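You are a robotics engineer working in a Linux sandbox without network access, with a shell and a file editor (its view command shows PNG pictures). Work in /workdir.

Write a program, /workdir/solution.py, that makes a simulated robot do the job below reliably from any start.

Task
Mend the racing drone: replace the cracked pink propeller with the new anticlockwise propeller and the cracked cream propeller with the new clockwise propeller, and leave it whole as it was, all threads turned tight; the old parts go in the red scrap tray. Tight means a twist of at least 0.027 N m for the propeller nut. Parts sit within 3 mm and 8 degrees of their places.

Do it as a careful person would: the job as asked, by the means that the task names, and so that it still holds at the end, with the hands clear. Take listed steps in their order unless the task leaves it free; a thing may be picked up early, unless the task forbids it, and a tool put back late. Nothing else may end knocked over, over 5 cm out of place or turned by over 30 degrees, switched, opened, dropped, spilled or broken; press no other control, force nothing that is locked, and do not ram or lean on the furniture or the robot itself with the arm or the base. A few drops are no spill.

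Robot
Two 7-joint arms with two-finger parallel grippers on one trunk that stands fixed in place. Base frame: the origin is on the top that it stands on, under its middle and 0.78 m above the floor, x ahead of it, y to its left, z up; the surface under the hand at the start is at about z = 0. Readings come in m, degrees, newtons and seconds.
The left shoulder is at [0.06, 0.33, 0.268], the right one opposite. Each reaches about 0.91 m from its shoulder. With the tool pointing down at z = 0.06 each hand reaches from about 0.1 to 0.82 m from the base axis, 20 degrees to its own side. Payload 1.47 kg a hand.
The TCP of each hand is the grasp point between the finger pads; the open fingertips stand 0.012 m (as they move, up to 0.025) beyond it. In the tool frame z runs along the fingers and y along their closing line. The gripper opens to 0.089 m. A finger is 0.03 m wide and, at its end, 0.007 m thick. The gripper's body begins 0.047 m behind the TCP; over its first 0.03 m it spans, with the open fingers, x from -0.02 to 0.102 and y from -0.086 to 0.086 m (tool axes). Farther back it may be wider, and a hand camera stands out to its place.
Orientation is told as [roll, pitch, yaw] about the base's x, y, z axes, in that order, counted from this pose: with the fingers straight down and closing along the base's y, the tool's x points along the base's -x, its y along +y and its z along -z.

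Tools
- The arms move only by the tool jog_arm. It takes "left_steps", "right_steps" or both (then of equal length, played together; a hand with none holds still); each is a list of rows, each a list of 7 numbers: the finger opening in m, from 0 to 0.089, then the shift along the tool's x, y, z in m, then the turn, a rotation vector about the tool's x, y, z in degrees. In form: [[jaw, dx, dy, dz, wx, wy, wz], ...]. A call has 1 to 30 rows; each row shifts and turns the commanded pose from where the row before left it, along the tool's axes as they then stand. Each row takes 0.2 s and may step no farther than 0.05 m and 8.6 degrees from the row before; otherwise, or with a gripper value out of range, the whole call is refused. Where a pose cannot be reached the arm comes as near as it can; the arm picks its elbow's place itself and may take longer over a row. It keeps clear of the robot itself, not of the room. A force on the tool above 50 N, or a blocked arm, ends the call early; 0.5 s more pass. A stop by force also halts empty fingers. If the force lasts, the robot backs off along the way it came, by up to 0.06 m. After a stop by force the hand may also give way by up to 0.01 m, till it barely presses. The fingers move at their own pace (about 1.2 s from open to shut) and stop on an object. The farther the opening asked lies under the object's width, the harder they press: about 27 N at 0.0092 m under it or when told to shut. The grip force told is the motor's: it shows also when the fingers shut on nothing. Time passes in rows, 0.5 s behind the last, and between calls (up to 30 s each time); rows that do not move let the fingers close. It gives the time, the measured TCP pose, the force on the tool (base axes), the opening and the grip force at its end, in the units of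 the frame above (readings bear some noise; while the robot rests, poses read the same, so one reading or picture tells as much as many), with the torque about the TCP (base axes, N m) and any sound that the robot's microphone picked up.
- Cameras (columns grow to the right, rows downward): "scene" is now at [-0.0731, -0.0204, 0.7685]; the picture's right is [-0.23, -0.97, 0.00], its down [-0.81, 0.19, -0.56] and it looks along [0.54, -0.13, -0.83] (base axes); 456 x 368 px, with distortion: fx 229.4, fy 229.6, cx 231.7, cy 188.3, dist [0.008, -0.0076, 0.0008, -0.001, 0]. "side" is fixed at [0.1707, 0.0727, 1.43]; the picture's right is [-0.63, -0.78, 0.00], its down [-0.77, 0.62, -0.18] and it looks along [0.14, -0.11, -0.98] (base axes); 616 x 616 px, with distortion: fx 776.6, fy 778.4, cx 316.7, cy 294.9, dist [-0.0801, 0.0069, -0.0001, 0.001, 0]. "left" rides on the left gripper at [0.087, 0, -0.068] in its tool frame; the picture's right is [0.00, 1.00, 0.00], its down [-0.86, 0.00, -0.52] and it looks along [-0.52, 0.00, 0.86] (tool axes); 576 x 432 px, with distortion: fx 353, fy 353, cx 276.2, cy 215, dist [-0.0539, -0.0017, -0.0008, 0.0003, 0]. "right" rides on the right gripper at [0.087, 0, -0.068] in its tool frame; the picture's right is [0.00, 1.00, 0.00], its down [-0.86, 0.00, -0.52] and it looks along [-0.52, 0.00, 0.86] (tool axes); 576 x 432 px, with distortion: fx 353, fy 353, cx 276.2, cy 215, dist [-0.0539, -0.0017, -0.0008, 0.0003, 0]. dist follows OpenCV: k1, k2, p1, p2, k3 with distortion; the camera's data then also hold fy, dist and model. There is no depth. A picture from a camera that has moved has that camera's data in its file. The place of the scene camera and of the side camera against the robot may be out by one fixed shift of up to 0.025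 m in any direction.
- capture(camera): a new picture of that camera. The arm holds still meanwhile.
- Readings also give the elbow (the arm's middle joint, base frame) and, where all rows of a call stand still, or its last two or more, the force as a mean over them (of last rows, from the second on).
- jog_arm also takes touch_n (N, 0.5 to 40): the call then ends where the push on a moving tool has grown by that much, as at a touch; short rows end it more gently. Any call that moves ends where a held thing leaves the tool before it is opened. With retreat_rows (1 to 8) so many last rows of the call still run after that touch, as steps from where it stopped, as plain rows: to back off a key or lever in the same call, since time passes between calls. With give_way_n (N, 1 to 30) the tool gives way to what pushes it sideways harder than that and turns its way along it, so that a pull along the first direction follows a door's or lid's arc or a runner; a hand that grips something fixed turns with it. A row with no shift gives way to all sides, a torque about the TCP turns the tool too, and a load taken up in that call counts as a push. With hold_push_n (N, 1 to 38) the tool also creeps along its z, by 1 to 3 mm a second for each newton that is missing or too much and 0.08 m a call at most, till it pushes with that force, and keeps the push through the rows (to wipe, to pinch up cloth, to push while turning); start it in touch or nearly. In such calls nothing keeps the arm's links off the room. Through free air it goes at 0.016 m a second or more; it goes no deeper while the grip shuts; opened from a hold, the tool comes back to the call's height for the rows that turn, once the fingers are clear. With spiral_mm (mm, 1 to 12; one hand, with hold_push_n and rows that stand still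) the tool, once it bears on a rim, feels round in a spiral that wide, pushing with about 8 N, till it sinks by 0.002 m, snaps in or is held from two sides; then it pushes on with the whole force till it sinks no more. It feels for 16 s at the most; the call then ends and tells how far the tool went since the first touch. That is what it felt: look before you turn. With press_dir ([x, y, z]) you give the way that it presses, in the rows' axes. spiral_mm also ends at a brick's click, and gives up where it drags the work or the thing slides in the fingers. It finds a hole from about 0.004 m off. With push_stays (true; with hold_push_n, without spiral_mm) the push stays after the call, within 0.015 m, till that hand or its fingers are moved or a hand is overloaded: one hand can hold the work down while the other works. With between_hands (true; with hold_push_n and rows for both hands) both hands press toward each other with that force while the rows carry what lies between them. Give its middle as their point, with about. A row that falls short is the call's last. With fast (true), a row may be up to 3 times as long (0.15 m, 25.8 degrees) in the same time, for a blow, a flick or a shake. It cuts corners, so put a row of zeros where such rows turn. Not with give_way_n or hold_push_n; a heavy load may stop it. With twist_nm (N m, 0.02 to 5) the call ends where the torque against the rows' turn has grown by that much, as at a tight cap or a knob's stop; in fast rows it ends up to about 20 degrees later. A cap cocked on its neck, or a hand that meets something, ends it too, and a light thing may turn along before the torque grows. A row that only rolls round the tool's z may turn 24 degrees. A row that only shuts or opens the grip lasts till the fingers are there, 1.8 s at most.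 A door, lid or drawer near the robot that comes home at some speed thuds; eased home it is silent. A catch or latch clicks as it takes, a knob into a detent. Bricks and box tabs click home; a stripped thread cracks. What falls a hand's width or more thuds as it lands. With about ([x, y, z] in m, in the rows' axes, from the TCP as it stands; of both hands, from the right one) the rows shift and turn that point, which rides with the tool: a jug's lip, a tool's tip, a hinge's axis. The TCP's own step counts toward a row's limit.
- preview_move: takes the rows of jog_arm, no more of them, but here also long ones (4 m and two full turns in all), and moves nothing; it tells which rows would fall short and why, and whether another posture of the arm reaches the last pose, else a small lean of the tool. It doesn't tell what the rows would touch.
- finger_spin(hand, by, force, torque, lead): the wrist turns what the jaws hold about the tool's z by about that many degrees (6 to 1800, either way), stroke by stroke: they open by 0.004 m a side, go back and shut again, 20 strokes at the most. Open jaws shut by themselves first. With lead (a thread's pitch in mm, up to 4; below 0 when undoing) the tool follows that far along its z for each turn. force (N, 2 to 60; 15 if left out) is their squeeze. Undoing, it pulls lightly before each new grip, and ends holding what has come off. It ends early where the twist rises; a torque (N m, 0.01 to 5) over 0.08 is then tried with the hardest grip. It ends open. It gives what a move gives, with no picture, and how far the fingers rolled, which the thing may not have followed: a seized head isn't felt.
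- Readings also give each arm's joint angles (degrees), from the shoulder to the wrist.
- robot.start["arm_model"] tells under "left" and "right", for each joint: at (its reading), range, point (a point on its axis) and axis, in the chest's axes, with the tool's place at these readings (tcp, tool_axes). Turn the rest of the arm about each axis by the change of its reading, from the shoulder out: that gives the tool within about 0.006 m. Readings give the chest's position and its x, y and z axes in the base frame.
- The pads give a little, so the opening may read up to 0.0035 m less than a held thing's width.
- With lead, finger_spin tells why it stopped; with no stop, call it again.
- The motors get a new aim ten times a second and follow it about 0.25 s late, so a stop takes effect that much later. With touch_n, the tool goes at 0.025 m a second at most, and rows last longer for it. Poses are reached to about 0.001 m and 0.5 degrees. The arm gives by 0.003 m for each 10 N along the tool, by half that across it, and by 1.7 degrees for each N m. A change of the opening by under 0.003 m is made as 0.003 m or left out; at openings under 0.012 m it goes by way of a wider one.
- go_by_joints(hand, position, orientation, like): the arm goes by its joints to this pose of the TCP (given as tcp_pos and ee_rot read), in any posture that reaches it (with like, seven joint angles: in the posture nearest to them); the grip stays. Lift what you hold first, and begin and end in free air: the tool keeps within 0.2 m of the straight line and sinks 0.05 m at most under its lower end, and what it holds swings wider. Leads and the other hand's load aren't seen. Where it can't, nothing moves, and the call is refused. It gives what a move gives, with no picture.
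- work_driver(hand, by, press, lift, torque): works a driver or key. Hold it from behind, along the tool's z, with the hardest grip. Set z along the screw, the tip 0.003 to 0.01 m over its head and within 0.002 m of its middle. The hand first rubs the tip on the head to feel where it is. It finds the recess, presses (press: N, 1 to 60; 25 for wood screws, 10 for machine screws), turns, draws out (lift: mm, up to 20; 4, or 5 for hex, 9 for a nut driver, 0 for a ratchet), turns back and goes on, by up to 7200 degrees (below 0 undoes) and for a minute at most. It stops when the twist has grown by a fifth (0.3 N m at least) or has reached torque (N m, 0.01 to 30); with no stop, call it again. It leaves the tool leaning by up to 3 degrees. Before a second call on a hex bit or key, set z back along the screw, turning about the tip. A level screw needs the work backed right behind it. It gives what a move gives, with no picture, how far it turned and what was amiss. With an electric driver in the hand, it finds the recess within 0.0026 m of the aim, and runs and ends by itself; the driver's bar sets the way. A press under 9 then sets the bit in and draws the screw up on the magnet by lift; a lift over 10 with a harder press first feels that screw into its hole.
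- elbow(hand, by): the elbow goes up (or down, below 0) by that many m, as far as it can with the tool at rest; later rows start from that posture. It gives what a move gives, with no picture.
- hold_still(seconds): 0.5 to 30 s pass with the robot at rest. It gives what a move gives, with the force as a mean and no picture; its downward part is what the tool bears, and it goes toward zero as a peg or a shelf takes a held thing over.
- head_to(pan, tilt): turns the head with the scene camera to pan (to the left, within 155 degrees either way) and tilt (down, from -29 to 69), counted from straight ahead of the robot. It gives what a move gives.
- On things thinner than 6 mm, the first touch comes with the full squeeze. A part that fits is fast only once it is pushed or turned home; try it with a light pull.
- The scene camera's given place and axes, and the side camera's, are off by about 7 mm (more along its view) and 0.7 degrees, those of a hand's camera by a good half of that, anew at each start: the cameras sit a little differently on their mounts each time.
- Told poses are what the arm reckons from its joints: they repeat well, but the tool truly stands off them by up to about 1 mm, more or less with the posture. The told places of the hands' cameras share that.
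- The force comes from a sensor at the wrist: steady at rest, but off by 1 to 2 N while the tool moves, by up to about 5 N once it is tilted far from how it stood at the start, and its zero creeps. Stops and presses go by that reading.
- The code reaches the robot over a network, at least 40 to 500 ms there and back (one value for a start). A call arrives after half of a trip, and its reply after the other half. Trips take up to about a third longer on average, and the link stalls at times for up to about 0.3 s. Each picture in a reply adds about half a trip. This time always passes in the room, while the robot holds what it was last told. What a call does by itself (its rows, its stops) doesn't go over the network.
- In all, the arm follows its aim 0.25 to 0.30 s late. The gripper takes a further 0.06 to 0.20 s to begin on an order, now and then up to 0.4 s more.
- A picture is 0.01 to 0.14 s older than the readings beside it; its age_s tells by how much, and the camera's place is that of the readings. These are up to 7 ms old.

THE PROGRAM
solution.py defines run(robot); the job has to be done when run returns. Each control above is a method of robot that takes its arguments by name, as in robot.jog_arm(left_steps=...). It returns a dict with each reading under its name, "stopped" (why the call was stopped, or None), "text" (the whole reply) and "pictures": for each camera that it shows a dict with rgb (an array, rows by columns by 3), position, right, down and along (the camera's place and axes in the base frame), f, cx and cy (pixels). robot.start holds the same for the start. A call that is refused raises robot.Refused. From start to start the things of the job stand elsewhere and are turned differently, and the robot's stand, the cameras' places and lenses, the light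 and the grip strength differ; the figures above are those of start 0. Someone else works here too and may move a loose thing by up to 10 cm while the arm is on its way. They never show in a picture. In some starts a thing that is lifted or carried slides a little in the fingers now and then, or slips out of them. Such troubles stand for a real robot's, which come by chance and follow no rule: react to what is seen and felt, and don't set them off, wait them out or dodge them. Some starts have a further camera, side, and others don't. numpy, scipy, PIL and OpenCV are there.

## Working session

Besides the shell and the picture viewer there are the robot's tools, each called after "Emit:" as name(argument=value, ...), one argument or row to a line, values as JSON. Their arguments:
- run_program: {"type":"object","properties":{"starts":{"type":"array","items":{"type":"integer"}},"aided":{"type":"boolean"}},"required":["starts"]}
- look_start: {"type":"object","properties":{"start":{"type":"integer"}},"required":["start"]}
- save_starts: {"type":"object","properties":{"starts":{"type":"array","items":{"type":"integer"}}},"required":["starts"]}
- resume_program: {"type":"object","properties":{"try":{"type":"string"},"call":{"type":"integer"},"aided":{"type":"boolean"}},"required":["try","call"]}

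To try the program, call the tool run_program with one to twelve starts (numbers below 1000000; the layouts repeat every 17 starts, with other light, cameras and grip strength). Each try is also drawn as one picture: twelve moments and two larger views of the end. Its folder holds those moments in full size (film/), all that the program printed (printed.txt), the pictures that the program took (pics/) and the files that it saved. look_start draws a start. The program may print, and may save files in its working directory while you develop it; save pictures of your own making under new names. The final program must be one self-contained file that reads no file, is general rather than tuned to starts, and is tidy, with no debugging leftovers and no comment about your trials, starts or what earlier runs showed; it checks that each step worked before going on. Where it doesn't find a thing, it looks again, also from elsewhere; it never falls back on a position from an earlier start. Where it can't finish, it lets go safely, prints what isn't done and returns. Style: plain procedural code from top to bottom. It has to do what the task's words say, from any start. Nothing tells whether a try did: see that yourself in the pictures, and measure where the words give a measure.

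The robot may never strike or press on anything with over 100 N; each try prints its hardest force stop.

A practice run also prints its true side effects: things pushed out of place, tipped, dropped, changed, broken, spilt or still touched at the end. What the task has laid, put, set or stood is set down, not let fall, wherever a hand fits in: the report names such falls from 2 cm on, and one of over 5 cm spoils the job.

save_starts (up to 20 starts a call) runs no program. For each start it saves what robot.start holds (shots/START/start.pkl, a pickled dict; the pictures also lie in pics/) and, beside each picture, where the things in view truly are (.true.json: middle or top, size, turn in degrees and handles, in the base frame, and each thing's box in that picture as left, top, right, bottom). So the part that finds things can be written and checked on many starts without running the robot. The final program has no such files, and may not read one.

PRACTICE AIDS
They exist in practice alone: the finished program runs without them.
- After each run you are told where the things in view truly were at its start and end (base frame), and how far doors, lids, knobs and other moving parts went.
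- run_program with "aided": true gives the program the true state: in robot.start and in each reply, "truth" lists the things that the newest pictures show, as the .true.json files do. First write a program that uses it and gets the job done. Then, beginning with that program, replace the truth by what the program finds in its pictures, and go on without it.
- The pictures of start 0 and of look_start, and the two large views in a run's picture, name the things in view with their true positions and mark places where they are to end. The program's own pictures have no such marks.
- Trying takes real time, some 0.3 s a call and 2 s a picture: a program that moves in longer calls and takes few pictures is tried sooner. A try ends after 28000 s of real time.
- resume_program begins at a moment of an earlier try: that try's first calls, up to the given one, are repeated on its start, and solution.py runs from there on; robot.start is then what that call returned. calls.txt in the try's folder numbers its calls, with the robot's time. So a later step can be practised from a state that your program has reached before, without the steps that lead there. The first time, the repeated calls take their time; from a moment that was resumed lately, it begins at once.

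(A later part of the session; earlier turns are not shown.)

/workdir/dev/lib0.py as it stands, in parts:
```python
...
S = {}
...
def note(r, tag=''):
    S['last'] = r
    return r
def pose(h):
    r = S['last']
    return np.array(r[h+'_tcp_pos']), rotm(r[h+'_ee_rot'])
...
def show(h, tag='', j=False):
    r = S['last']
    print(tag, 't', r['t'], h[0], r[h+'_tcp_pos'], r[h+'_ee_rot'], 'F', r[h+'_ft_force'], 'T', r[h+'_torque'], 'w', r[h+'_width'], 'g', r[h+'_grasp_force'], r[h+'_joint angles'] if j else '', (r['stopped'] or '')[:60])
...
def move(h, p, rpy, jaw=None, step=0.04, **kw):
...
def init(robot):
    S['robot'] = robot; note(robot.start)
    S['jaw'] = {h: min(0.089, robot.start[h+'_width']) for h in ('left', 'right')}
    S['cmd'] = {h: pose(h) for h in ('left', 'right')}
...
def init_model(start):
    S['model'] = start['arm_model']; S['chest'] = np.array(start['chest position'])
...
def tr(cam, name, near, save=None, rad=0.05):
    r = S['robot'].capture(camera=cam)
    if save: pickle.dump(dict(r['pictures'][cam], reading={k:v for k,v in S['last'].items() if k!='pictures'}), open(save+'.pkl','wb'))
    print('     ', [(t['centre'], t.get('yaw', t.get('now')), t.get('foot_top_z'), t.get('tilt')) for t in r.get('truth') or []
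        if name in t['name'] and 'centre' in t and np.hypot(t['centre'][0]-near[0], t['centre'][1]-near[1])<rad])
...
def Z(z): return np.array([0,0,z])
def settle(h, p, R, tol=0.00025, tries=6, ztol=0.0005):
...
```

Emit:
resume_program(
  try="015_start0",
  call=188,
  aided=true,
)

```text
start 0: the program ran to its end; ended at 376 s after 103 calls; force stops 0; side effects: none; picture: runs/016_start0/film.png
truly, at the start (base frame, m): clockwise propeller middle [0.461, -0.05, 0.035], turned -90.0 degrees; anticlockwise propeller middle [0.52, 0.27, 0.024], turned -70.0 degrees; anticlockwise propeller middle [0.332, -0.046, 0.035], turned -90.0 degrees; clockwise propeller middle [0.561, 0.146, 0.024], turned -70.0 degrees; propeller nut middle [0.472, -0.056, 0.041], turned -90.0 degrees; propeller nut middle [0.473, -0.234, 0.041], turned -90.0 degrees; propeller nut middle [0.336, -0.058, 0.041], turned -90.0 degrees; propeller nut middle [0.339, -0.237, 0.041], turned -90.0 degrees; cracked pink propeller middle [0.483, -0.238, 0.035], turned -90.0 degrees; cracked cream propeller middle [0.346, -0.228, 0.035], turned -90.0 degrees; red scrap tray top [0.295, -0.505, 0.004], turned -90.0 degrees; soldering iron middle [0.663, -0.542, 0.113], turned -91.0 degrees; red scrap tray middle [0.295, -0.505, 0.013], turned -90.0 degrees; soldering iron cord middle [0.485, -0.627, 0.037]; coiled cable middle [0.688, -0.394, 0.467], turned -4.0 degrees; drinking glass middle [0.605, -0.438, 0.052], turned -90.0 degrees
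truly, at the end (base frame, m): clockwise propeller middle [0.46, -0.05, 0.035], turned -90.0 degrees; anticlockwise propeller middle [0.52, 0.27, 0.024], turned -71.0 degrees; anticlockwise propeller middle [0.331, -0.047, 0.035], turned -90.0 degrees; clockwise propeller middle [0.341, -0.227, 0.035], turned -64.0 degrees; propeller nut middle [0.338, -0.238, 0.046], turned 148.0 degrees; cracked pink propeller middle [0.482, -0.238, 0.035], turned -90.0 degrees; cracked cream propeller middle [0.295, -0.498, 0.008], turned -56.0 degrees; red scrap tray top [0.295, -0.508, 0.004], turned -90.0 degrees; front left motor middle [0.338, -0.238, 0.022], turned to 25.2 degrees (shut 0.0, open 360.0); racing drone middle [0.402, -0.147, 0.047], turned -90.0 degrees; rear left motor middle [0.472, -0.234, 0.022], turned to -0.0 degrees (shut 0.0, open 360.0); battery connector middle [0.414, -0.11, 0.055], turned to 67.1 degrees (shut 0.0, open 82.0); silicone repair mat middle [0.433, -0.166, 0.004], turned -90.0 degrees; front right motor middle [0.334, -0.059, 0.022], turned to 0.0 degrees (shut 0.0, open 360.0); rear right motor middle [0.47, -0.056, 0.022], turned to -0.0 degrees (shut 0.0, open 360.0); red scrap tray middle [0.295, -0.508, 0.013], turned -90.0 degrees
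truly, parts that move: front left motor turns from 0 (shut) to 360 (open) degrees: 33.1 at the start, 25.2 to 33.7 on the way, 25.2 at the end; rear left motor turns from 0 (shut) to 360 (open) degrees: 0 at the start, 0 to 0 on the way, -0 at the end; battery connector turns from 0 (shut) to 82 (open) degrees: 67.1 at the start, 67.1 to 67.1 on the way, 67.1 at the end; front right motor turns from 0 (shut) to 360 (open) degrees: 0 at the start, 0 to 0 on the way, 0 at the end; rear right motor turns from 0 (shut) to 360 (open) degrees: 0 at the start, 0 to 0 on the way, -0 at the end; third screw box lid turns from 0 (shut) to 150 (open) degrees: -0 at the start, -0 to -0 on the way, -0 at the end
(0, 0) 0 [-0.2 -0.1 75.7] [-0.5 -0.1 70.6] [-0.1, 0.5, -1.6]       [([0.338, -0.239, 0.046], 160.0, [0.042, 0.049], 0)]
(0.5, 0) 5 [ 0.6  0.  75.7] [ 0.2  0.5 75.3] [-0.2, 0.9, -2.5]       [([0.338, -0.238, 0.05], 160.0, [0.046, 0.054], 1)]
(1, 0) 3 [ 0.9 -0.1 75.2] [ 0.7  0.3 71.1] [0.3, 0.0, -1.6]       [([0.339, -0.238, 0.046], 160.0, [0.042, 0.049], 0)]
(1.5, 0) 5 [ 1.1  0.  75.1] [ 1.5 -0.7 71.1] [0.3, 1.1, -2.2]       [([0.34, -0.239, 0.046], 160.0, [0.042, 0.049], 0)]
(-0.5, 0) 0 [-0.4  0.2 75.3] [-0.7  0.3 73. ] [0.5, 1.1, -3.2]       [([0.337, -0.238, 0.048], 160.0, [0.044, 0.051], 0)]
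(-1, 0) 5 [-1.2 -0.4 75.6] [-1.4 -0.3 73.8] [-0.3, -0.5, -2.4]       [([0.337, -0.239, 0.048], 160.0, [0.044, 0.052], 1)]
(-1.5, 0) 5 [-1.4  0.  75.9] [-1.9 -0.3 71.8] [-0.2, -0.1, -0.6]       [([0.336, -0.239, 0.046], 160.0, [0.042, 0.049], 0)]
(0, 0.5) 1 [-0.1  0.7 75.3] [-0.8  0.3 72.4] [0.1, 0.5, -2.4]       [([0.337, -0.238, 0.046], 160.0, [0.043, 0.05], 0)]
(0, 1) 1 [ 0.1  1.2 75.8] [-0.4  1.3 73.3] [-0.3, -0.4, -2.4]       [([0.338, -0.237, 0.047], 160.0, [0.044, 0.051], 0)]
(0, 1.5) 5 [-0.4  1.8 76.3] [-0.1  1.8 74.3] [0.5, 0.1, -0.3]       [([0.338, -0.238, 0.046], 150.0, [0.042, 0.049], 0)]
(0, -0.5) 5 [-0.4 -1.3 75.9] [-0.3 -1.  74.1] [0.3, 0.3, -0.1]       [([0.338, -0.238, 0.046], 150.0, [0.042, 0.049], 0)]
(0, -1) 4 [ 0.1 -0.8 75.1] [ 0.  -1.1 74.2] [0.3, 0.7, -0.1]       [([0.338, -0.238, 0.046], 149.0, [0.042, 0.049], 0)]
(0, -1.5) 5 [ 0.5 -1.4 75.5] [-0.4 -1.1 74.1] [-0.3, 0.2, 0.0]       [([0.338, -0.238, 0.046], 148.0, [0.042, 0.049], 0)]
```

```bash
cd /workdir; cat > dev/e16.py <<'EOF'
def run(robot):
    init(robot); init_model(robot.start)
    h='right'; S['jaw'][h]=0.004; S['jaw']['left']=0
    M = np.array([0.3383,-0.2383,0])
    P = M+[0.0008,0.0008,0]
    move(h, P+Z(0.0755), [0,0,220]); n=settle(h, P+Z(0.0755), [0,0,220]); show(h)
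    r=move(h, P+Z(0.066), [0,0,220], step=0.001, touch_n=1.5); show(h); tr(h,'nut',M)
    z0 = pose(h)[0][2]
    for k in range(17):
        p, R = pose(h)
        want = M+Z(max(0.065, z0-0.001-k*0.0008/3))
        d = R.T @ (want-p)*0.6
        rows = [[0.004,0,0,0.0008/15,0,0,24]]*5
        if k: rows = [[0.016,0,0,0,0,0,0],[0.016,*d,0,0,0]] + [[0.016,0,0,0,0,0,-24]]*5 + [[0.016,0,0,0,0,0,0]] + [[0.004,0,0,0,0,0,0]] + rows
        r = note(robot.jog_arm(right_steps=rows)); print(k, r['right_tcp_pos'], r['right_ee_rot'][2], r['right_ft_force'], r['right_torque'][2], r['right_width'], (r['stopped'] or '')[:70], r.get('heard',''), end='')
        if k%4==0: tr(h,'nut',M)
        else: print()
        if r['stopped']: break
EOF
cat dev/lib0.py dev/e16.py > solution.py
```

```text
(no output)
```

Emit:
resume_program(
  try="015_start0",
  call=188,
  aided=true,
)

```text
start 0: the program ran to its end; ended at 338 s after 24 calls; force stops 0; side effects: motor fr is still touched; picture: runs/017_start0/film.png
truly, at the start (base frame, m): clockwise propeller middle [0.461, -0.05, 0.035], turned -90.0 degrees; anticlockwise propeller middle [0.52, 0.27, 0.024], turned -70.0 degrees; anticlockwise propeller middle [0.332, -0.046, 0.035], turned -90.0 degrees; clockwise propeller middle [0.561, 0.146, 0.024], turned -70.0 degrees; propeller nut middle [0.472, -0.056, 0.041], turned -90.0 degrees; propeller nut middle [0.473, -0.234, 0.041], turned -90.0 degrees; propeller nut middle [0.336, -0.058, 0.041], turned -90.0 degrees; propeller nut middle [0.339, -0.237, 0.041], turned -90.0 degrees; cracked pink propeller middle [0.483, -0.238, 0.035], turned -90.0 degrees; cracked cream propeller middle [0.346, -0.228, 0.035], turned -90.0 degrees; red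 scrap tray top [0.295, -0.505, 0.004], turned -90.0 degrees; soldering iron middle [0.663, -0.542, 0.113], turned -91.0 degrees; red scrap tray middle [0.295, -0.505, 0.013], turned -90.0 degrees; soldering iron cord middle [0.485, -0.627, 0.037]; coiled cable middle [0.688, -0.394, 0.467], turned -4.0 degrees; drinking glass middle [0.605, -0.438, 0.052], turned -90.0 degrees
truly, at the end (base frame, m): clockwise propeller middle [0.459, -0.05, 0.035], turned -90.0 degrees; anticlockwise propeller middle [0.52, 0.27, 0.024], turned -71.0 degrees; anticlockwise propeller middle [0.33, -0.047, 0.035], turned -90.0 degrees; clockwise propeller middle [0.348, -0.234, 0.035], turned -117.0 degrees; propeller nut middle [0.41, -0.262, 0.007], turned -55.0 degrees; cracked pink propeller middle [0.482, -0.239, 0.035], turned -90.0 degrees; cracked cream propeller middle [0.295, -0.498, 0.008], turned -56.0 degrees; red scrap tray top [0.295, -0.508, 0.004], turned -90.0 degrees; front left motor middle [0.338, -0.238, 0.022], turned to -28.0 degrees (shut 0.0, open 360.0); racing drone middle [0.401, -0.148, 0.047], turned -90.0 degrees; rear left motor middle [0.472, -0.235, 0.022], turned to 0.0 degrees (shut 0.0, open 360.0); silicone repair mat middle [0.433, -0.166, 0.004], turned -90.0 degrees; battery connector middle [0.413, -0.111, 0.055], turned to 67.1 degrees (shut 0.0, open 82.0); front right motor middle [0.334, -0.059, 0.022], turned to 0.0 degrees (shut 0.0, open 360.0); rear right motor middle [0.47, -0.057, 0.022], turned to 0.0 degrees (shut 0.0, open 360.0); red scrap tray middle [0.295, -0.508, 0.013], turned -90.0 degrees
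truly, parts that move: front left motor turns from 0 (shut) to 360 (open) degrees: 33.1 at the start, -28.7 to 33.1 on the way, -28 at the end; rear left motor turns from 0 (shut) to 360 (open) degrees: 0 at the start, 0 to 0 on the way, 0 at the end; battery connector turns from 0 (shut) to 82 (open) degrees: 67.1 at the start, 67.1 to 67.1 on the way, 67.1 at the end; front right motor turns from 0 (shut) to 360 (open) degrees: -0 at the start, -0 to -0 on the way, 0 at the end; rear right motor turns from 0 (shut) to 360 (open) degrees: 0 at the start, 0 to 0 on the way, 0 at the end; third screw box lid turns from 0 (shut) to 150 (open) degrees: -0 at the start, -0 to -0 on the way, -0 at the end
 t 283.3 r [0.3385, -0.2373, 0.0751] [0.1, 0.5, -139.9] F [-0.3, 0.3, -0.5] T [-0.04, -0.05, 0.0] w 0.0081 g 20.9  
 t 284.6 r [0.3387, -0.2373, 0.0747] [0.1, 0.5, -139.9] F [-0.3, 0.3, 0.0] T [-0.05, -0.04, 0.0] w 0.0081 g 21.3  stopped in row 3 (right hand): the force on the tool changed
      [([0.339, -0.237, 0.05], 160.0, [0.047, 0.054], 1)]
0 [0.339, -0.2377, 0.0748] 99.7 [0.3, -0.3, 1.8] 0.01 0.0081        [([0.339, -0.237, 0.05], 40.0, [0.047, 0.054], 1)]
1 [0.3384, -0.2379, 0.0728] 99.6 [0.0, 0.4, -0.5] 0.0 0.0047  
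2 [0.3384, -0.2383, 0.0724] 99.7 [-0.2, 0.3, -0.4] 0.0 0.0036  
3 [0.3383, -0.2379, 0.0722] 99.6 [0.2, 0.6, -0.6] -0.01 0.0031  
4 [0.3386, -0.2384, 0.0719] 99.9 [-0.1, 0.5, -0.4] 0.0 0.0047        []
5 [0.3378, -0.2381, 0.0718] 99.7 [-0.1, 0.4, -0.6] -0.01 0.0031  
6 [0.3381, -0.2378, 0.0715] 99.7 [-0.1, 0.3, -0.5] 0.01 0.0047  
7 [0.339, -0.238, 0.0717] 99.5 [0.6, 0.3, -0.1] 0.0 0.0036  
8 [0.3383, -0.2391, 0.0711] 99.8 [0.3, 0.1, -0.3] 0.0 0.0036        []
9 [0.3387, -0.2382, 0.0711] 99.7 [-1.0, -0.4, 3.2] 0.0 0.0031  
10 [0.3388, -0.2379, 0.0708] 99.8 [0.2, 0.8, 1.1] -0.01 0.0  
11 [0.338, -0.2384, 0.0708] 158.8 [0.0, 0.2, 0.0] -0.01 0.0039 stopped in row 12 (right hand): the held thing left the tool; the comm
```

```bash
cd /workdir; d=$(ls -d runs/* | tail -1); echo $d; tail -1 $d/calls.txt
```

```text
runs/017_start0
212 337.5 s jog_arm
```

```bash
cd /workdir; ls; ls dev runs; cat dev/lib0.py
```

```text
dev
pics
runs
shots
solution.py
start0
view
dev:
e1.py
e10.py
e11.py
e12.py
e13.py
e14.py
e15.py
e16.py
e2.py
e3.py
e4.py
e5.py
e6.py
e7.py
e8.py
e9.py
k1.py
k2.py
lib0.py
mont.py

runs:
002_start0
003_start0
004_start0
005_start0
006_start0
007_start0
008_start0
009_start0
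010_start0
011_start0
012_start0
013_start0
014_start0
015_start0
016_start0
017_start0
import numpy as np, cv2, pickle, time
from scipy.spatial.transform import Rotation as Rot
R0 = np.diag([-1.0, 1.0, -1.0])
S = {}
def rotm(rpy):
    if np.shape(rpy) == (3,3): return np.array(rpy)
    return Rot.from_euler('xyz', rpy, degrees=True).as_matrix() @ R0
def note(r, tag=''):
    S['last'] = r
    return r
def pose(h):
    r = S['last']
    return np.array(r[h+'_tcp_pos']), rotm(r[h+'_ee_rot'])
def sync(h): S['cmd'][h] = pose(h)
def show(h, tag='', j=False):
    r = S['last']
    print(tag, 't', r['t'], h[0], r[h+'_tcp_pos'], r[h+'_ee_rot'], 'F', r[h+'_ft_force'], 'T', r[h+'_torque'], 'w', r[h+'_width'], 'g', r[h+'_grasp_force'], r[h+'_joint angles'] if j else '', (r['stopped'] or '')[:60])
def extra(r):
    skip = ('t:', 'left_', 'right_', 'chest', 'head pan')
    print('   >>', ' | '.join(l for l in r['text'].split('\n') if not l.startswith(skip)))
def rows_to(h, p, rpy, jaw, step=0.04, ang=8.0):
    p0, Ra = S['cmd'][h]
    Rb = rotm(rpy)
    rv = Rot.from_matrix(Ra.T @ Rb).as_rotvec(degrees=True)
    d = np.array(p) - p0
    n = int(max(1, np.ceil(np.linalg.norm(d)/step), np.ceil(np.linalg.norm(rv)/ang)))
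    rows = []
    R = Ra
    for i in range(n):
        rows.append([jaw, *(R.T @ d / n), *(rv/n)])
        R = R @ Rot.from_rotvec(rv/n, degrees=True).as_matrix()
    return [[float(x) for x in r] for r in rows]
def move(h, p, rpy, jaw=None, step=0.04, **kw):
    if jaw is None: jaw = S['jaw'][h]
    S['jaw'][h] = jaw
    rows = rows_to(h, p, rpy, jaw, step)
    S['cmd'][h] = (np.array(p, float), rotm(rpy))
    for i in range(0, len(rows), 30):
        r = note(S['robot'].jog_arm(**{h+'_steps': rows[i:i+30]}, **kw))
        if r['stopped']:
            sync(h); break
    return r
def grip(h, jaw):
    S['jaw'][h] = jaw
    return note(S['robot'].jog_arm(**{h+'_steps': [[jaw,0,0,0,0,0,0]]}))
def still(s=0.5): return note(S['robot'].hold_still(seconds=s))
def snap(cam, name=None):
    r = S['robot'].capture(camera=cam)
    pic = dict(r['pictures'][cam])
    if name:
        pic['reading'] = {k: v for k, v in S['last'].items() if k not in ('pictures',)}
        pic['truth'] = r.get('truth')
        pickle.dump(pic, open(name+'.pkl', 'wb'))
    return pic
def init(robot):
    S['robot'] = robot; note(robot.start)
    S['jaw'] = {h: min(0.089, robot.start[h+'_width']) for h in ('left', 'right')}
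    S['cmd'] = {h: pose(h) for h in ('left', 'right')}
def aim(heading, elev, roll=0.0):
    """tool z along heading (deg), elev degrees below level; roll 0: camera on top"""
    a, e = np.radians(heading), np.radians(elev)
    z = np.array([np.cos(a)*np.cos(e), np.sin(a)*np.cos(e), -np.sin(e)])
    x = np.array([np.cos(a)*np.sin(e), np.sin(a)*np.sin(e), np.cos(e)])
    return np.column_stack([x, np.cross(z, x), z]) @ Rot.from_euler('z', roll, degrees=True).as_matrix()
def rpy_of(R): return [float(v) for v in Rot.from_matrix(R @ R0.T).as_euler('xyz', degrees=True)]
def goj(h, p, R, like=None):
    kw = dict(like=like) if like is not None else {}
    r = note(S['robot'].go_by_joints(hand=h, position=[float(v) for v in p], orientation=rpy_of(rotm(R)), **kw))
    S['cmd'][h] = (np.array(p, float), rotm(R))
    return r
def chain(h, q):
    m = S['model'][h]
    R, t = np.eye(3), S['chest'].copy()
    pts, axes = [], []
    for k in range(7):
        a, p = np.array(m['axis'][k]), np.array(m['point'][k])
        a = a/np.linalg.norm(a)
        pts.append(R @ p + t); axes.append(R @ a)
        Rk = cv2.Rodrigues(a*np.radians(q[k]-m['at'][k]))[0]
        t = t + R @ (p - Rk @ p); R = R @ Rk
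    return R @ np.array(m['tcp']) + t, R @ np.array(m['tool_axes']).T, np.array(pts), np.array(axes)
def ik(h, p, R, q0, pull=0.2, iters=80, w=None):
    q = np.array(q0, float); q0 = q.copy()
    lim = np.array(S['model'][h]['range'])
    for i in range(iters):
        tp, tR, pts, axes = chain(h, q)
        e = np.r_[p - tp, 0.3*cv2.Rodrigues(R @ tR.T)[0].ravel()]
        J = np.vstack([np.cross(axes, tp-pts).T, 0.3*axes.T])
        Ji = J.T @ np.linalg.inv(J @ J.T + 1e-4*np.eye(6))
        dq = Ji @ e
        if i < iters-15: dq = dq + pull*(np.eye(7) - Ji @ J) @ (np.radians(q0-q)*(w if w is not None else 1))
        dq *= min(1, 0.3/max(1e-9, np.abs(dq).max()))
        q = np.clip(q + np.degrees(dq), lim[:,0]+3, lim[:,1]-3)
    return q, np.linalg.norm(e)
def init_model(start):
    S['model'] = start['arm_model']; S['chest'] = np.array(start['chest position'])
def posture(h, p, R):
    if h == 'right':
        b = np.degrees(np.arctan2(p[1]+0.33, p[0]-0.06))
        yaw = np.degrees(np.arctan2(-R[1,0], -R[0,0]))
        j7 = 180 - (yaw - b) % 360
        return ik(h, np.array(p), R, [b,0,0,130,0,45,j7], w=np.array([1,0,1,0,1,0,0]))
    b = np.degrees(np.arctan2(p[1]-0.33, p[0]-0.06))
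    yaw = np.degrees(np.arctan2(-R[1,0], -R[0,0]))
    j7 = (yaw - b) % 360 - 180
    return ik(h, np.array(p), R, [-b,20,0,110,0,30,j7], w=np.array([1,0,1,0,0.5,0,0]))
def go(h, p, R):
    R = rotm(R)
    q, e = posture(h, p, R)
    r = goj(h, p, R, like=[float(v) for v in q])
    return r
def Kof(pic): return np.array([[pic['f'],0,pic['cx']],[0,pic.get('fy',pic['f']),pic['cy']],[0,0,1]])
def project(pic, P):
    P = np.asarray(P, float)
    d = P - pic['position']
    z = d @ pic['along']; x = d @ pic['right']/z; y = d @ pic['down']/z
    k1,k2,p1,p2,k3 = pic['dist']; r2 = x*x+y*y
    g = 1+k1*r2+k2*r2*r2+k3*r2**3
    return np.stack([pic['f']*(x*g+2*p1*x*y+p2*(r2+2*x*x))+pic['cx'], pic['fy']*(y*g+p1*(r2+2*y*y)+2*p2*x*y)+pic['cy']], -1)
def ray(pic, uv):
    x,y = cv2.undistortPoints(np.array([[uv]],float),Kof(pic),np.array(pic['dist']))[0,0]
    return x*pic['right']+y*pic['down']+pic['along']
def onplane(pic, uv, z):
    d = ray(pic, uv); return pic['position']+d*(z-pic['position'][2])/d[2]
def ortho(pic, c, z, half, res):
    """x to the right, y up"""
    g = np.arange(-half, half+res/2, res)
    X, Y = np.meshgrid(c[0]+g, c[1]-g)
    uv = project(pic, np.stack([X,Y,np.full_like(X,z)],-1)).astype(np.float32)
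    return cv2.remap(pic['rgb'], uv[...,0], uv[...,1], cv2.INTER_CUBIC)
def tr(cam, name, near, save=None, rad=0.05):
    r = S['robot'].capture(camera=cam)
    if save: pickle.dump(dict(r['pictures'][cam], reading={k:v for k,v in S['last'].items() if k!='pictures'}), open(save+'.pkl','wb'))
    print('     ', [(t['centre'], t.get('yaw', t.get('now')), t.get('foot_top_z'), t.get('tilt')) for t in r.get('truth') or []
        if name in t['name'] and 'centre' in t and np.hypot(t['centre'][0]-near[0], t['centre'][1]-near[1])<rad])
def unit(b): return np.array([np.cos(np.radians(b)), np.sin(np.radians(b)), 0])
def Z(z): return np.array([0,0,z])
def settle(h, p, R, tol=0.00025, tries=6, ztol=0.0005):
    R = rotm(R); p = np.array(p)
    for i in range(tries):
        q, Q = pose(h)
        e = p - q; rv = Rot.from_matrix(Q.T @ R).as_rotvec(degrees=True)
        if np.hypot(*e[:2]) < tol and abs(e[2]) < ztol and np.abs(rv[:2]).max() < 0.35 and abs(rv[2]) < 1: break
        note(S['robot'].jog_arm(**{h+'_steps': [[S['jaw'][h], *map(float, Q.T @ e*0.7), *map(float, rv*0.5)], [S['jaw'][h],0,0,0,0,0,0]]}))
    S['cmd'][h] = (p, R)
    return i
```

```bash
cd /workdir; ls -t dev/e*.py | head -5; for f in $(ls -t dev/e*.py | head -4); do echo "=== $f"; cat $f; done; cat dev/mont.py
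```

```text
dev/e16.py
dev/e15.py
dev/e14.py
dev/e13.py
dev/e12.py
=== dev/e16.py
def run(robot):
    init(robot); init_model(robot.start)
    h='right'; S['jaw'][h]=0.004; S['jaw']['left']=0
    M = np.array([0.3383,-0.2383,0])
    P = M+[0.0008,0.0008,0]
    move(h, P+Z(0.0755), [0,0,220]); n=settle(h, P+Z(0.0755), [0,0,220]); show(h)
    r=move(h, P+Z(0.066), [0,0,220], step=0.001, touch_n=1.5); show(h); tr(h,'nut',M)
    z0 = pose(h)[0][2]
    for k in range(17):
        p, R = pose(h)
        want = M+Z(max(0.065, z0-0.001-k*0.0008/3))
        d = R.T @ (want-p)*0.6
        rows = [[0.004,0,0,0.0008/15,0,0,24]]*5
        if k: rows = [[0.016,0,0,0,0,0,0],[0.016,*d,0,0,0]] + [[0.016,0,0,0,0,0,-24]]*5 + [[0.016,0,0,0,0,0,0]] + [[0.004,0,0,0,0,0,0]] + rows
        r = note(robot.jog_arm(right_steps=rows)); print(k, r['right_tcp_pos'], r['right_ee_rot'][2], r['right_ft_force'], r['right_torque'][2], r['right_width'], (r['stopped'] or '')[:70], r.get('heard',''), end='')
        if k%4==0: tr(h,'nut',M)
        else: print()
        if r['stopped']: break
=== dev/e15.py
def run(robot):
    init(robot); init_model(robot.start)
    h='right'; S['jaw'][h]=0.004; S['jaw']['left']=0
    M = np.array([0.3383,-0.2383,0])
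    for d in [(0,0),(0.5,0),(1,0),(1.5,0),(-0.5,0),(-1,0),(-1.5,0),(0,0.5),(0,1),(0,1.5),(0,-0.5),(0,-1),(0,-1.5)]:
        P = M+np.array([d[0],d[1],0])/1000
        move(h, P+Z(0.0755), [0,0,220]); n=settle(h, P+Z(0.0755), [0,0,220]); a=pose(h)[0]
        r=move(h, P+Z(0.066), [0,0,220], step=0.001, touch_n=1.5); print(d, n, ((a-M)*1000).round(1), ((pose(h)[0]-M)*1000).round(1), r['right_ft_force'], r.get('heard',''), end=''); tr(h,'nut',M)
        p,R=pose(h); move(h, [p[0],p[1],0.076], R, step=0.003)
=== dev/e14.py
def run(robot):
    init(robot); init_model(robot.start)
    h='right'; S['jaw'][h]=0.008; S['jaw']['left']=0
    M = np.array([0.3383,-0.2383,0])
    N = np.array([0.41,-0.3352,0])
    grip(h,0.018)
    move(h, N+Z(0.09), [0,0,160]); move(h, N+Z(0.04), [0,0,160]);  move(h, N+Z(0.0305), [0,0,160], step=0.002, touch_n=1.5)
    grip(h,0.004); show(h,'grip'); tr(h,'nut',N)
    move(h, N+Z(0.085), [0,0,160], step=0.01)
    R = aim(-50, 35)
    tip = M+0.052*unit(180)+Z(0.024)
    p = tip - 0.025*R[:,2]
    r = go('left', p - 0.05*R[:,2] + [0,0,0.12], R)
    move('left', p - 0.05*R[:,2], R); move('left', p, R, step=0.005, touch_n=3); show('left')
    move(h, M+Z(0.085), [0,0,220], step=0.02); still(); show(h); tr(h,'nut',M,'i6')
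    move(h, M+Z(0.06), [0,0,220], step=0.001, touch_n=1.5); show(h,'on'); tr(h,'nut',M,'i7')
    z0 = pose(h)[0][2]
    for k in range(24):
        p, R = pose(h)
        want = M+Z(max(0.065, z0-0.0005-k*0.0008/3))
        d = R.T @ (want-p)*0.6
        rows = [[0.004,0,0,0.0008/15,0,0,24]]*5
        if k: rows = [[0.016,0,0,0,0,0,0],[0.016,*d,0,0,0]] + [[0.016,0,0,0,0,0,-24]]*5 + [[0.016,0,0,0,0,0,0]] + [[0.004,0,0,0,0,0,0]] + rows
        r = note(robot.jog_arm(right_steps=rows, twist_nm=0.03)); print(k, r['right_tcp_pos'], r['right_ee_rot'][2], r['right_ft_force'], r['right_torque'][2], r['right_width'], (r['stopped'] or '')[:70], r.get('heard',''), end='')
        tr(h,'nut',M)
        if r['stopped']: break
=== dev/e13.py
def run(robot):
    init(robot); init_model(robot.start)
    h='right'; S['jaw'][h]=0.072; S['jaw']['left']=0
    M = np.array([0.3385,-0.2385,0])
    p,R = pose(h); C=np.array([p[0],p[1],0])
    for i in range(6):
        p,_ = S['cmd'][h]
        r=move(h, p-Z(0.001), R); show(h,'down'); extra(r); tr(h,'clockwise p',M)
        if r['right_ft_force'][2]>9: break
    grip(h,0.089); show(h,'open'); tr(h,'clockwise p',M)
    move(h, C+Z(0.09), R); tr(h,'clockwise p',M,'i5')
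    grip(h,0.008)
    move(h, M+Z(0.09), R); move(h, M+Z(0.07), R)
    move(h, M+Z(0.055), R, step=0.001, touch_n=2); show(h,'touch'); tr(h,'clockwise p',M)
    for i in range(6):
        p,_ = S['cmd'][h]
        r=move(h, p-Z(0.001), R); show(h,'down'); extra(r); tr(h,'clockwise p',M)
        if r['right_ft_force'][2]>9: break
    move(h, M+Z(0.09), R); tr(h,'clockwise p',M,'i5')
import sys, cv2, numpy as np, pickle
def load(f):
    if f.endswith('.pkl'): return pickle.load(open(f,'rb'))['rgb'][:,:,::-1].copy()
    return cv2.imread(f)
def mont(files, out, cols=2, crop=None, scale=1.0, gamma=1.0):
    ims=[]
    for f in files:
        im=load(f) if isinstance(f,str) else f
        if crop: im=im[crop[1]:crop[3],crop[0]:crop[2]]
        im=cv2.resize(im,None,fx=scale,fy=scale,interpolation=cv2.INTER_CUBIC)
        if gamma!=1: im=(255*(im/255.)**gamma).astype(np.uint8)
        if isinstance(f,str): cv2.putText(im,f.split('/')[-1][:-4],(4,16),0,0.5,(0,255,255),1)
        ims.append(im)
    H=max(i.shape[0] for i in ims); W=max(i.shape[1] for i in ims)
    ims=[cv2.copyMakeBorder(i,0,H-i.shape[0],0,W-i.shape[1],0) for i in ims]
    while len(ims)%cols: ims.append(ims[0]*0)
    cv2.imwrite(out,np.vstack([np.hstack(ims[i:i+cols]) for i in range(0,len(ims),cols)]))
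if __name__=='__main__':
    import argparse
    a=argparse.ArgumentParser(); a.add_argument('files',nargs='+'); a.add_argument('-o',default='/workdir/view/m.png'); a.add_argument('-c',type=int,default=2); a.add_argument('--crop',type=int,nargs=4); a.add_argument('-s',type=float,default=1); a.add_argument('-g',type=float,default=1)
    a=a.parse_args(); mont(a.files,a.o,a.c,a.crop,a.s,a.g)
```

View /workdir/start0/pics/000_scene.png

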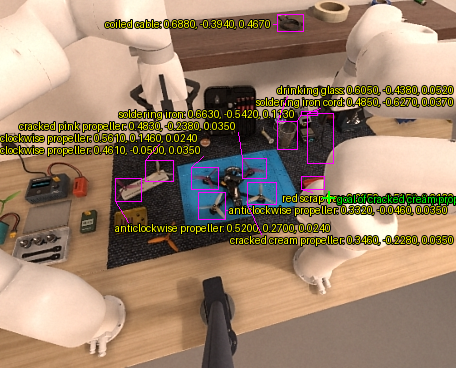

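```bash
cd /workdir; ls runs/002_start0 runs/012_start0 runs/011_start0; python3 dev/mont.py runs/002_start0/r*.pkl -c 3
```

```text
runs/002_start0:
calls.txt
film
film.png
l0.pkl
l1.pkl
l2.pkl
l3.pkl
pics
printed.txt
r0.pkl
r1.pkl
r2.pkl
r3.pkl
r4.pkl
r5.pkl
solution.py

runs/011_start0:
calls.txt
film
film.png
p0.pkl
p1.pkl
p2.pkl
p3.pkl
p4.pkl
pics
printed.txt
solution.py

runs/012_start0:
calls.txt
film
film.png
n0.pkl
n1.pkl
n2.pkl
o0.pkl
o1.pkl
o2.pkl
o3.pkl
o4.pkl
o5.pkl
o6.pkl
pics
printed.txt
q0.pkl
q1.pkl
solution.py
```

View /workdir/view/m.png

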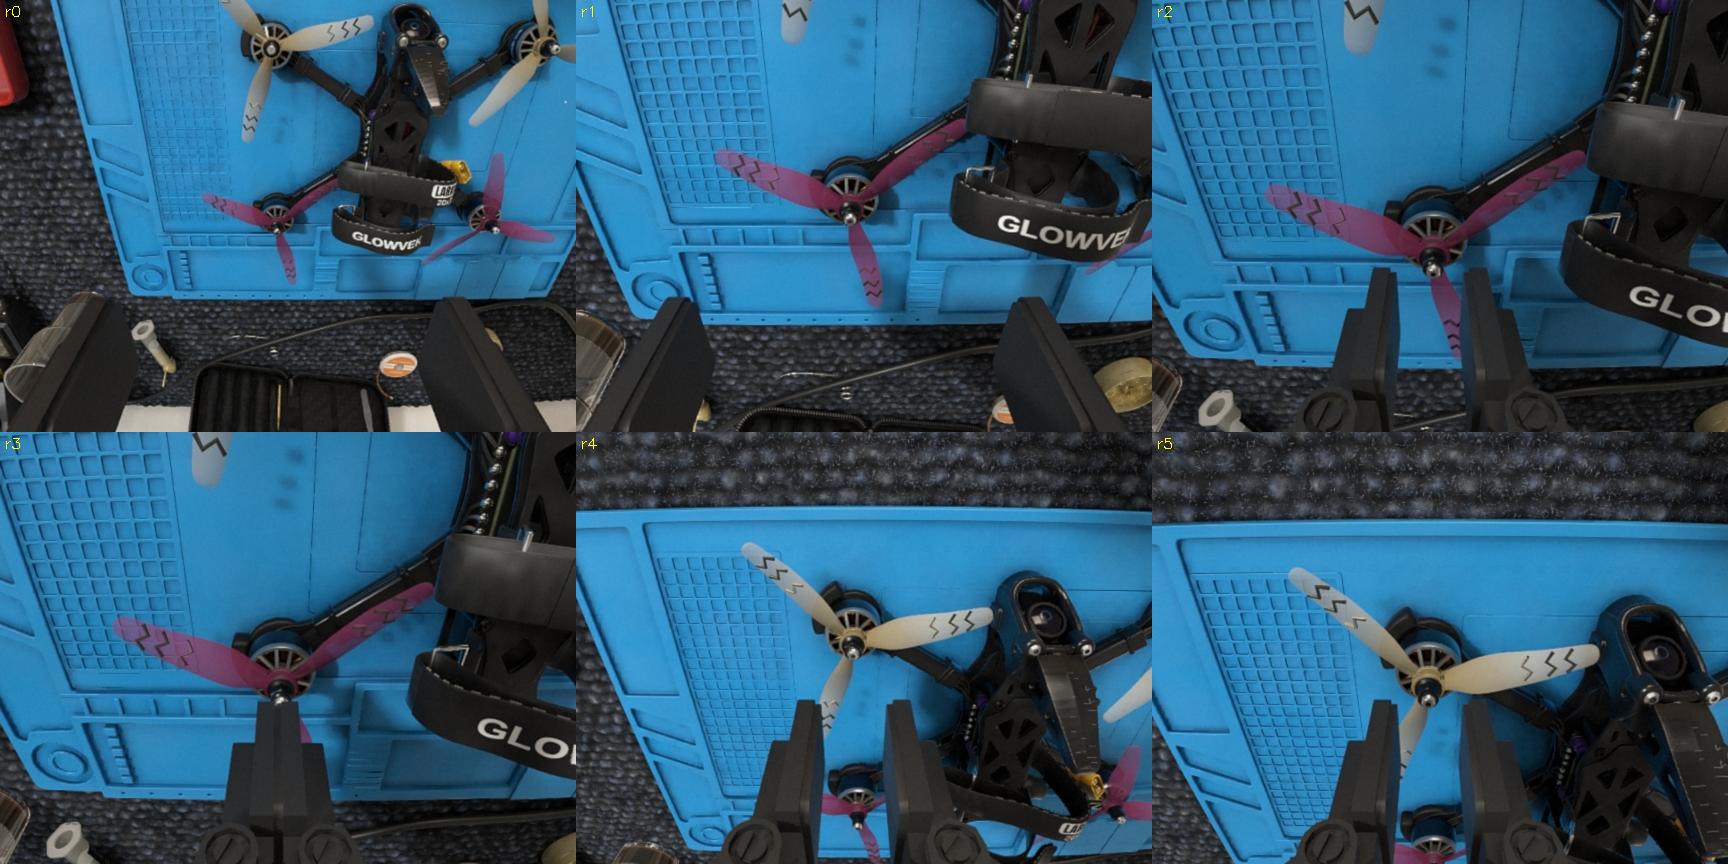

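```bash
cd /workdir; cat > dev/e17.py <<'E'
def run(robot):
    init(robot); init_model(robot.start)
    h='right'; S['jaw'][h]=0.004; S['jaw']['left']=0
    M = np.array([0.3383,-0.2383,0])
    P = M
    move(h, P+Z(0.0755), [0,0,220]); n=settle(h, P+Z(0.0755), [0,0,220]); show(h)
    r=move(h, P+Z(0.066), [0,0,220], step=0.001, touch_n=1.5); show(h); tr(h,'nut',M)
    z0 = pose(h)[0][2]
    if z0 > 0.072: return
    r = robot.capture(camera=h); print([t for t in r['truth'] if 'nut' in t['name'] and abs(t['centre'][0]-M[0])<0.02])
    for k in range(16):
        p, R = pose(h)
        want = M+Z(max(0.065, z0-0.001-k*0.0008/3))
        d = R.T @ (want-p)*0.6
        rows = [[0.004,0,0,0.0008/15,0,0,24]]*5
        if k: rows = [[0.016,0,0,0,0,0,0],[0.016,*d,0,0,0]] + [[0.016,0,0,0,0,0,-24]]*5 + [[0.016,0,0,0,0,0,0]] + [[0.004,0,0,0,0,0,0]] + rows
        r = note(robot.jog_arm(right_steps=rows)); print(k, r['right_tcp_pos'], r['right_ee_rot'][2], r['right_ft_force'], r['right_torque'][2], r['right_width'], (r['stopped'] or '')[:70], r.get('heard',''), end='')
        if k%3==0: tr(h,'nut',M)
        else: print()
        if r['stopped']: break
E
cat dev/lib0.py dev/e17.py > solution.py
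```

```text
(no output)
```

Emit:
resume_program(
  try="015_start0",
  call=188,
  aided=true,
)

```text
start 0: the program ran to its end; ended at 285 s after 9 calls; force stops 0; side effects: nut fr is still touched; picture: runs/018_start0/film.png
truly, at the start (base frame, m): clockwise propeller middle [0.461, -0.05, 0.035], turned -90.0 degrees; anticlockwise propeller middle [0.52, 0.27, 0.024], turned -70.0 degrees; anticlockwise propeller middle [0.332, -0.046, 0.035], turned -90.0 degrees; clockwise propeller middle [0.561, 0.146, 0.024], turned -70.0 degrees; propeller nut middle [0.472, -0.056, 0.041], turned -90.0 degrees; propeller nut middle [0.473, -0.234, 0.041], turned -90.0 degrees; propeller nut middle [0.336, -0.058, 0.041], turned -90.0 degrees; propeller nut middle [0.339, -0.237, 0.041], turned -90.0 degrees; cracked pink propeller middle [0.483, -0.238, 0.035], turned -90.0 degrees; cracked cream propeller middle [0.346, -0.228, 0.035], turned -90.0 degrees; red scrap tray top [0.295, -0.505, 0.004], turned -90.0 degrees; soldering iron middle [0.663, -0.542, 0.113], turned -91.0 degrees; red scrap tray middle [0.295, -0.505, 0.013], turned -90.0 degrees; soldering iron cord middle [0.485, -0.627, 0.037]; coiled cable middle [0.688, -0.394, 0.467], turned -4.0 degrees; drinking glass middle [0.605, -0.438, 0.052], turned -90.0 degrees
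truly, at the end (base frame, m): clockwise propeller middle [0.459, -0.051, 0.035], turned -90.0 degrees; anticlockwise propeller middle [0.52, 0.27, 0.024], turned -71.0 degrees; anticlockwise propeller middle [0.33, -0.047, 0.035], turned -90.0 degrees; clockwise propeller middle [0.339, -0.227, 0.035], turned -56.0 degrees; propeller nut middle [0.339, -0.238, 0.05], turned 160.0 degrees; cracked pink propeller middle [0.482, -0.239, 0.035], turned -90.0 degrees; cracked cream propeller middle [0.295, -0.498, 0.008], turned -56.0 degrees; red scrap tray top [0.295, -0.508, 0.004], turned -90.0 degrees; front left motor middle [0.338, -0.238, 0.022], turned to 33.1 degrees (shut 0.0, open 360.0); racing drone middle [0.401, -0.148, 0.047], turned -90.0 degrees; rear left motor middle [0.472, -0.235, 0.022], turned to 0.0 degrees (shut 0.0, open 360.0); battery connector middle [0.413, -0.111, 0.055], turned to 67.1 degrees (shut 0.0, open 82.0); silicone repair mat middle [0.433, -0.166, 0.004], turned -90.0 degrees; front right motor middle [0.334, -0.059, 0.022], turned to -0.0 degrees (shut 0.0, open 360.0); rear right motor middle [0.47, -0.057, 0.022], turned to 0.0 degrees (shut 0.0, open 360.0); red scrap tray middle [0.295, -0.508, 0.013], turned -90.0 degrees
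truly, parts that move: front left motor turns from 0 (shut) to 360 (open) degrees: 33.1 at the start, 33.1 to 33.1 on the way, 33.1 at the end; rear left motor turns from 0 (shut) to 360 (open) degrees: 0 at the start, 0 to 0 on the way, 0 at the end; battery connector turns from 0 (shut) to 82 (open) degrees: 67.1 at the start, 67.1 to 67.1 on the way, 67.1 at the end; front right motor turns from 0 (shut) to 360 (open) degrees: -0 at the start, -0 to -0 on the way, -0 at the end; rear right motor turns from 0 (shut) to 360 (open) degrees: 0 at the start, 0 to 0 on the way, 0 at the end
 t 283.3 r [0.3385, -0.2387, 0.0756] [0.1, 0.1, -140.0] F [-0.3, 0.3, -0.8] T [-0.04, -0.05, 0.01] w 0.0081 g 21.3  
 t 284.5 r [0.3388, -0.2384, 0.0749] [0.1, 0.1, -140.0] F [-0.2, 0.3, 0.1] T [-0.06, -0.02, 0.0] w 0.0081 g 20.9  stopped in row 3 (right hand): the force on the tool changed
      [([0.339, -0.238, 0.05], 160.0, [0.047, 0.054], 1)]
```

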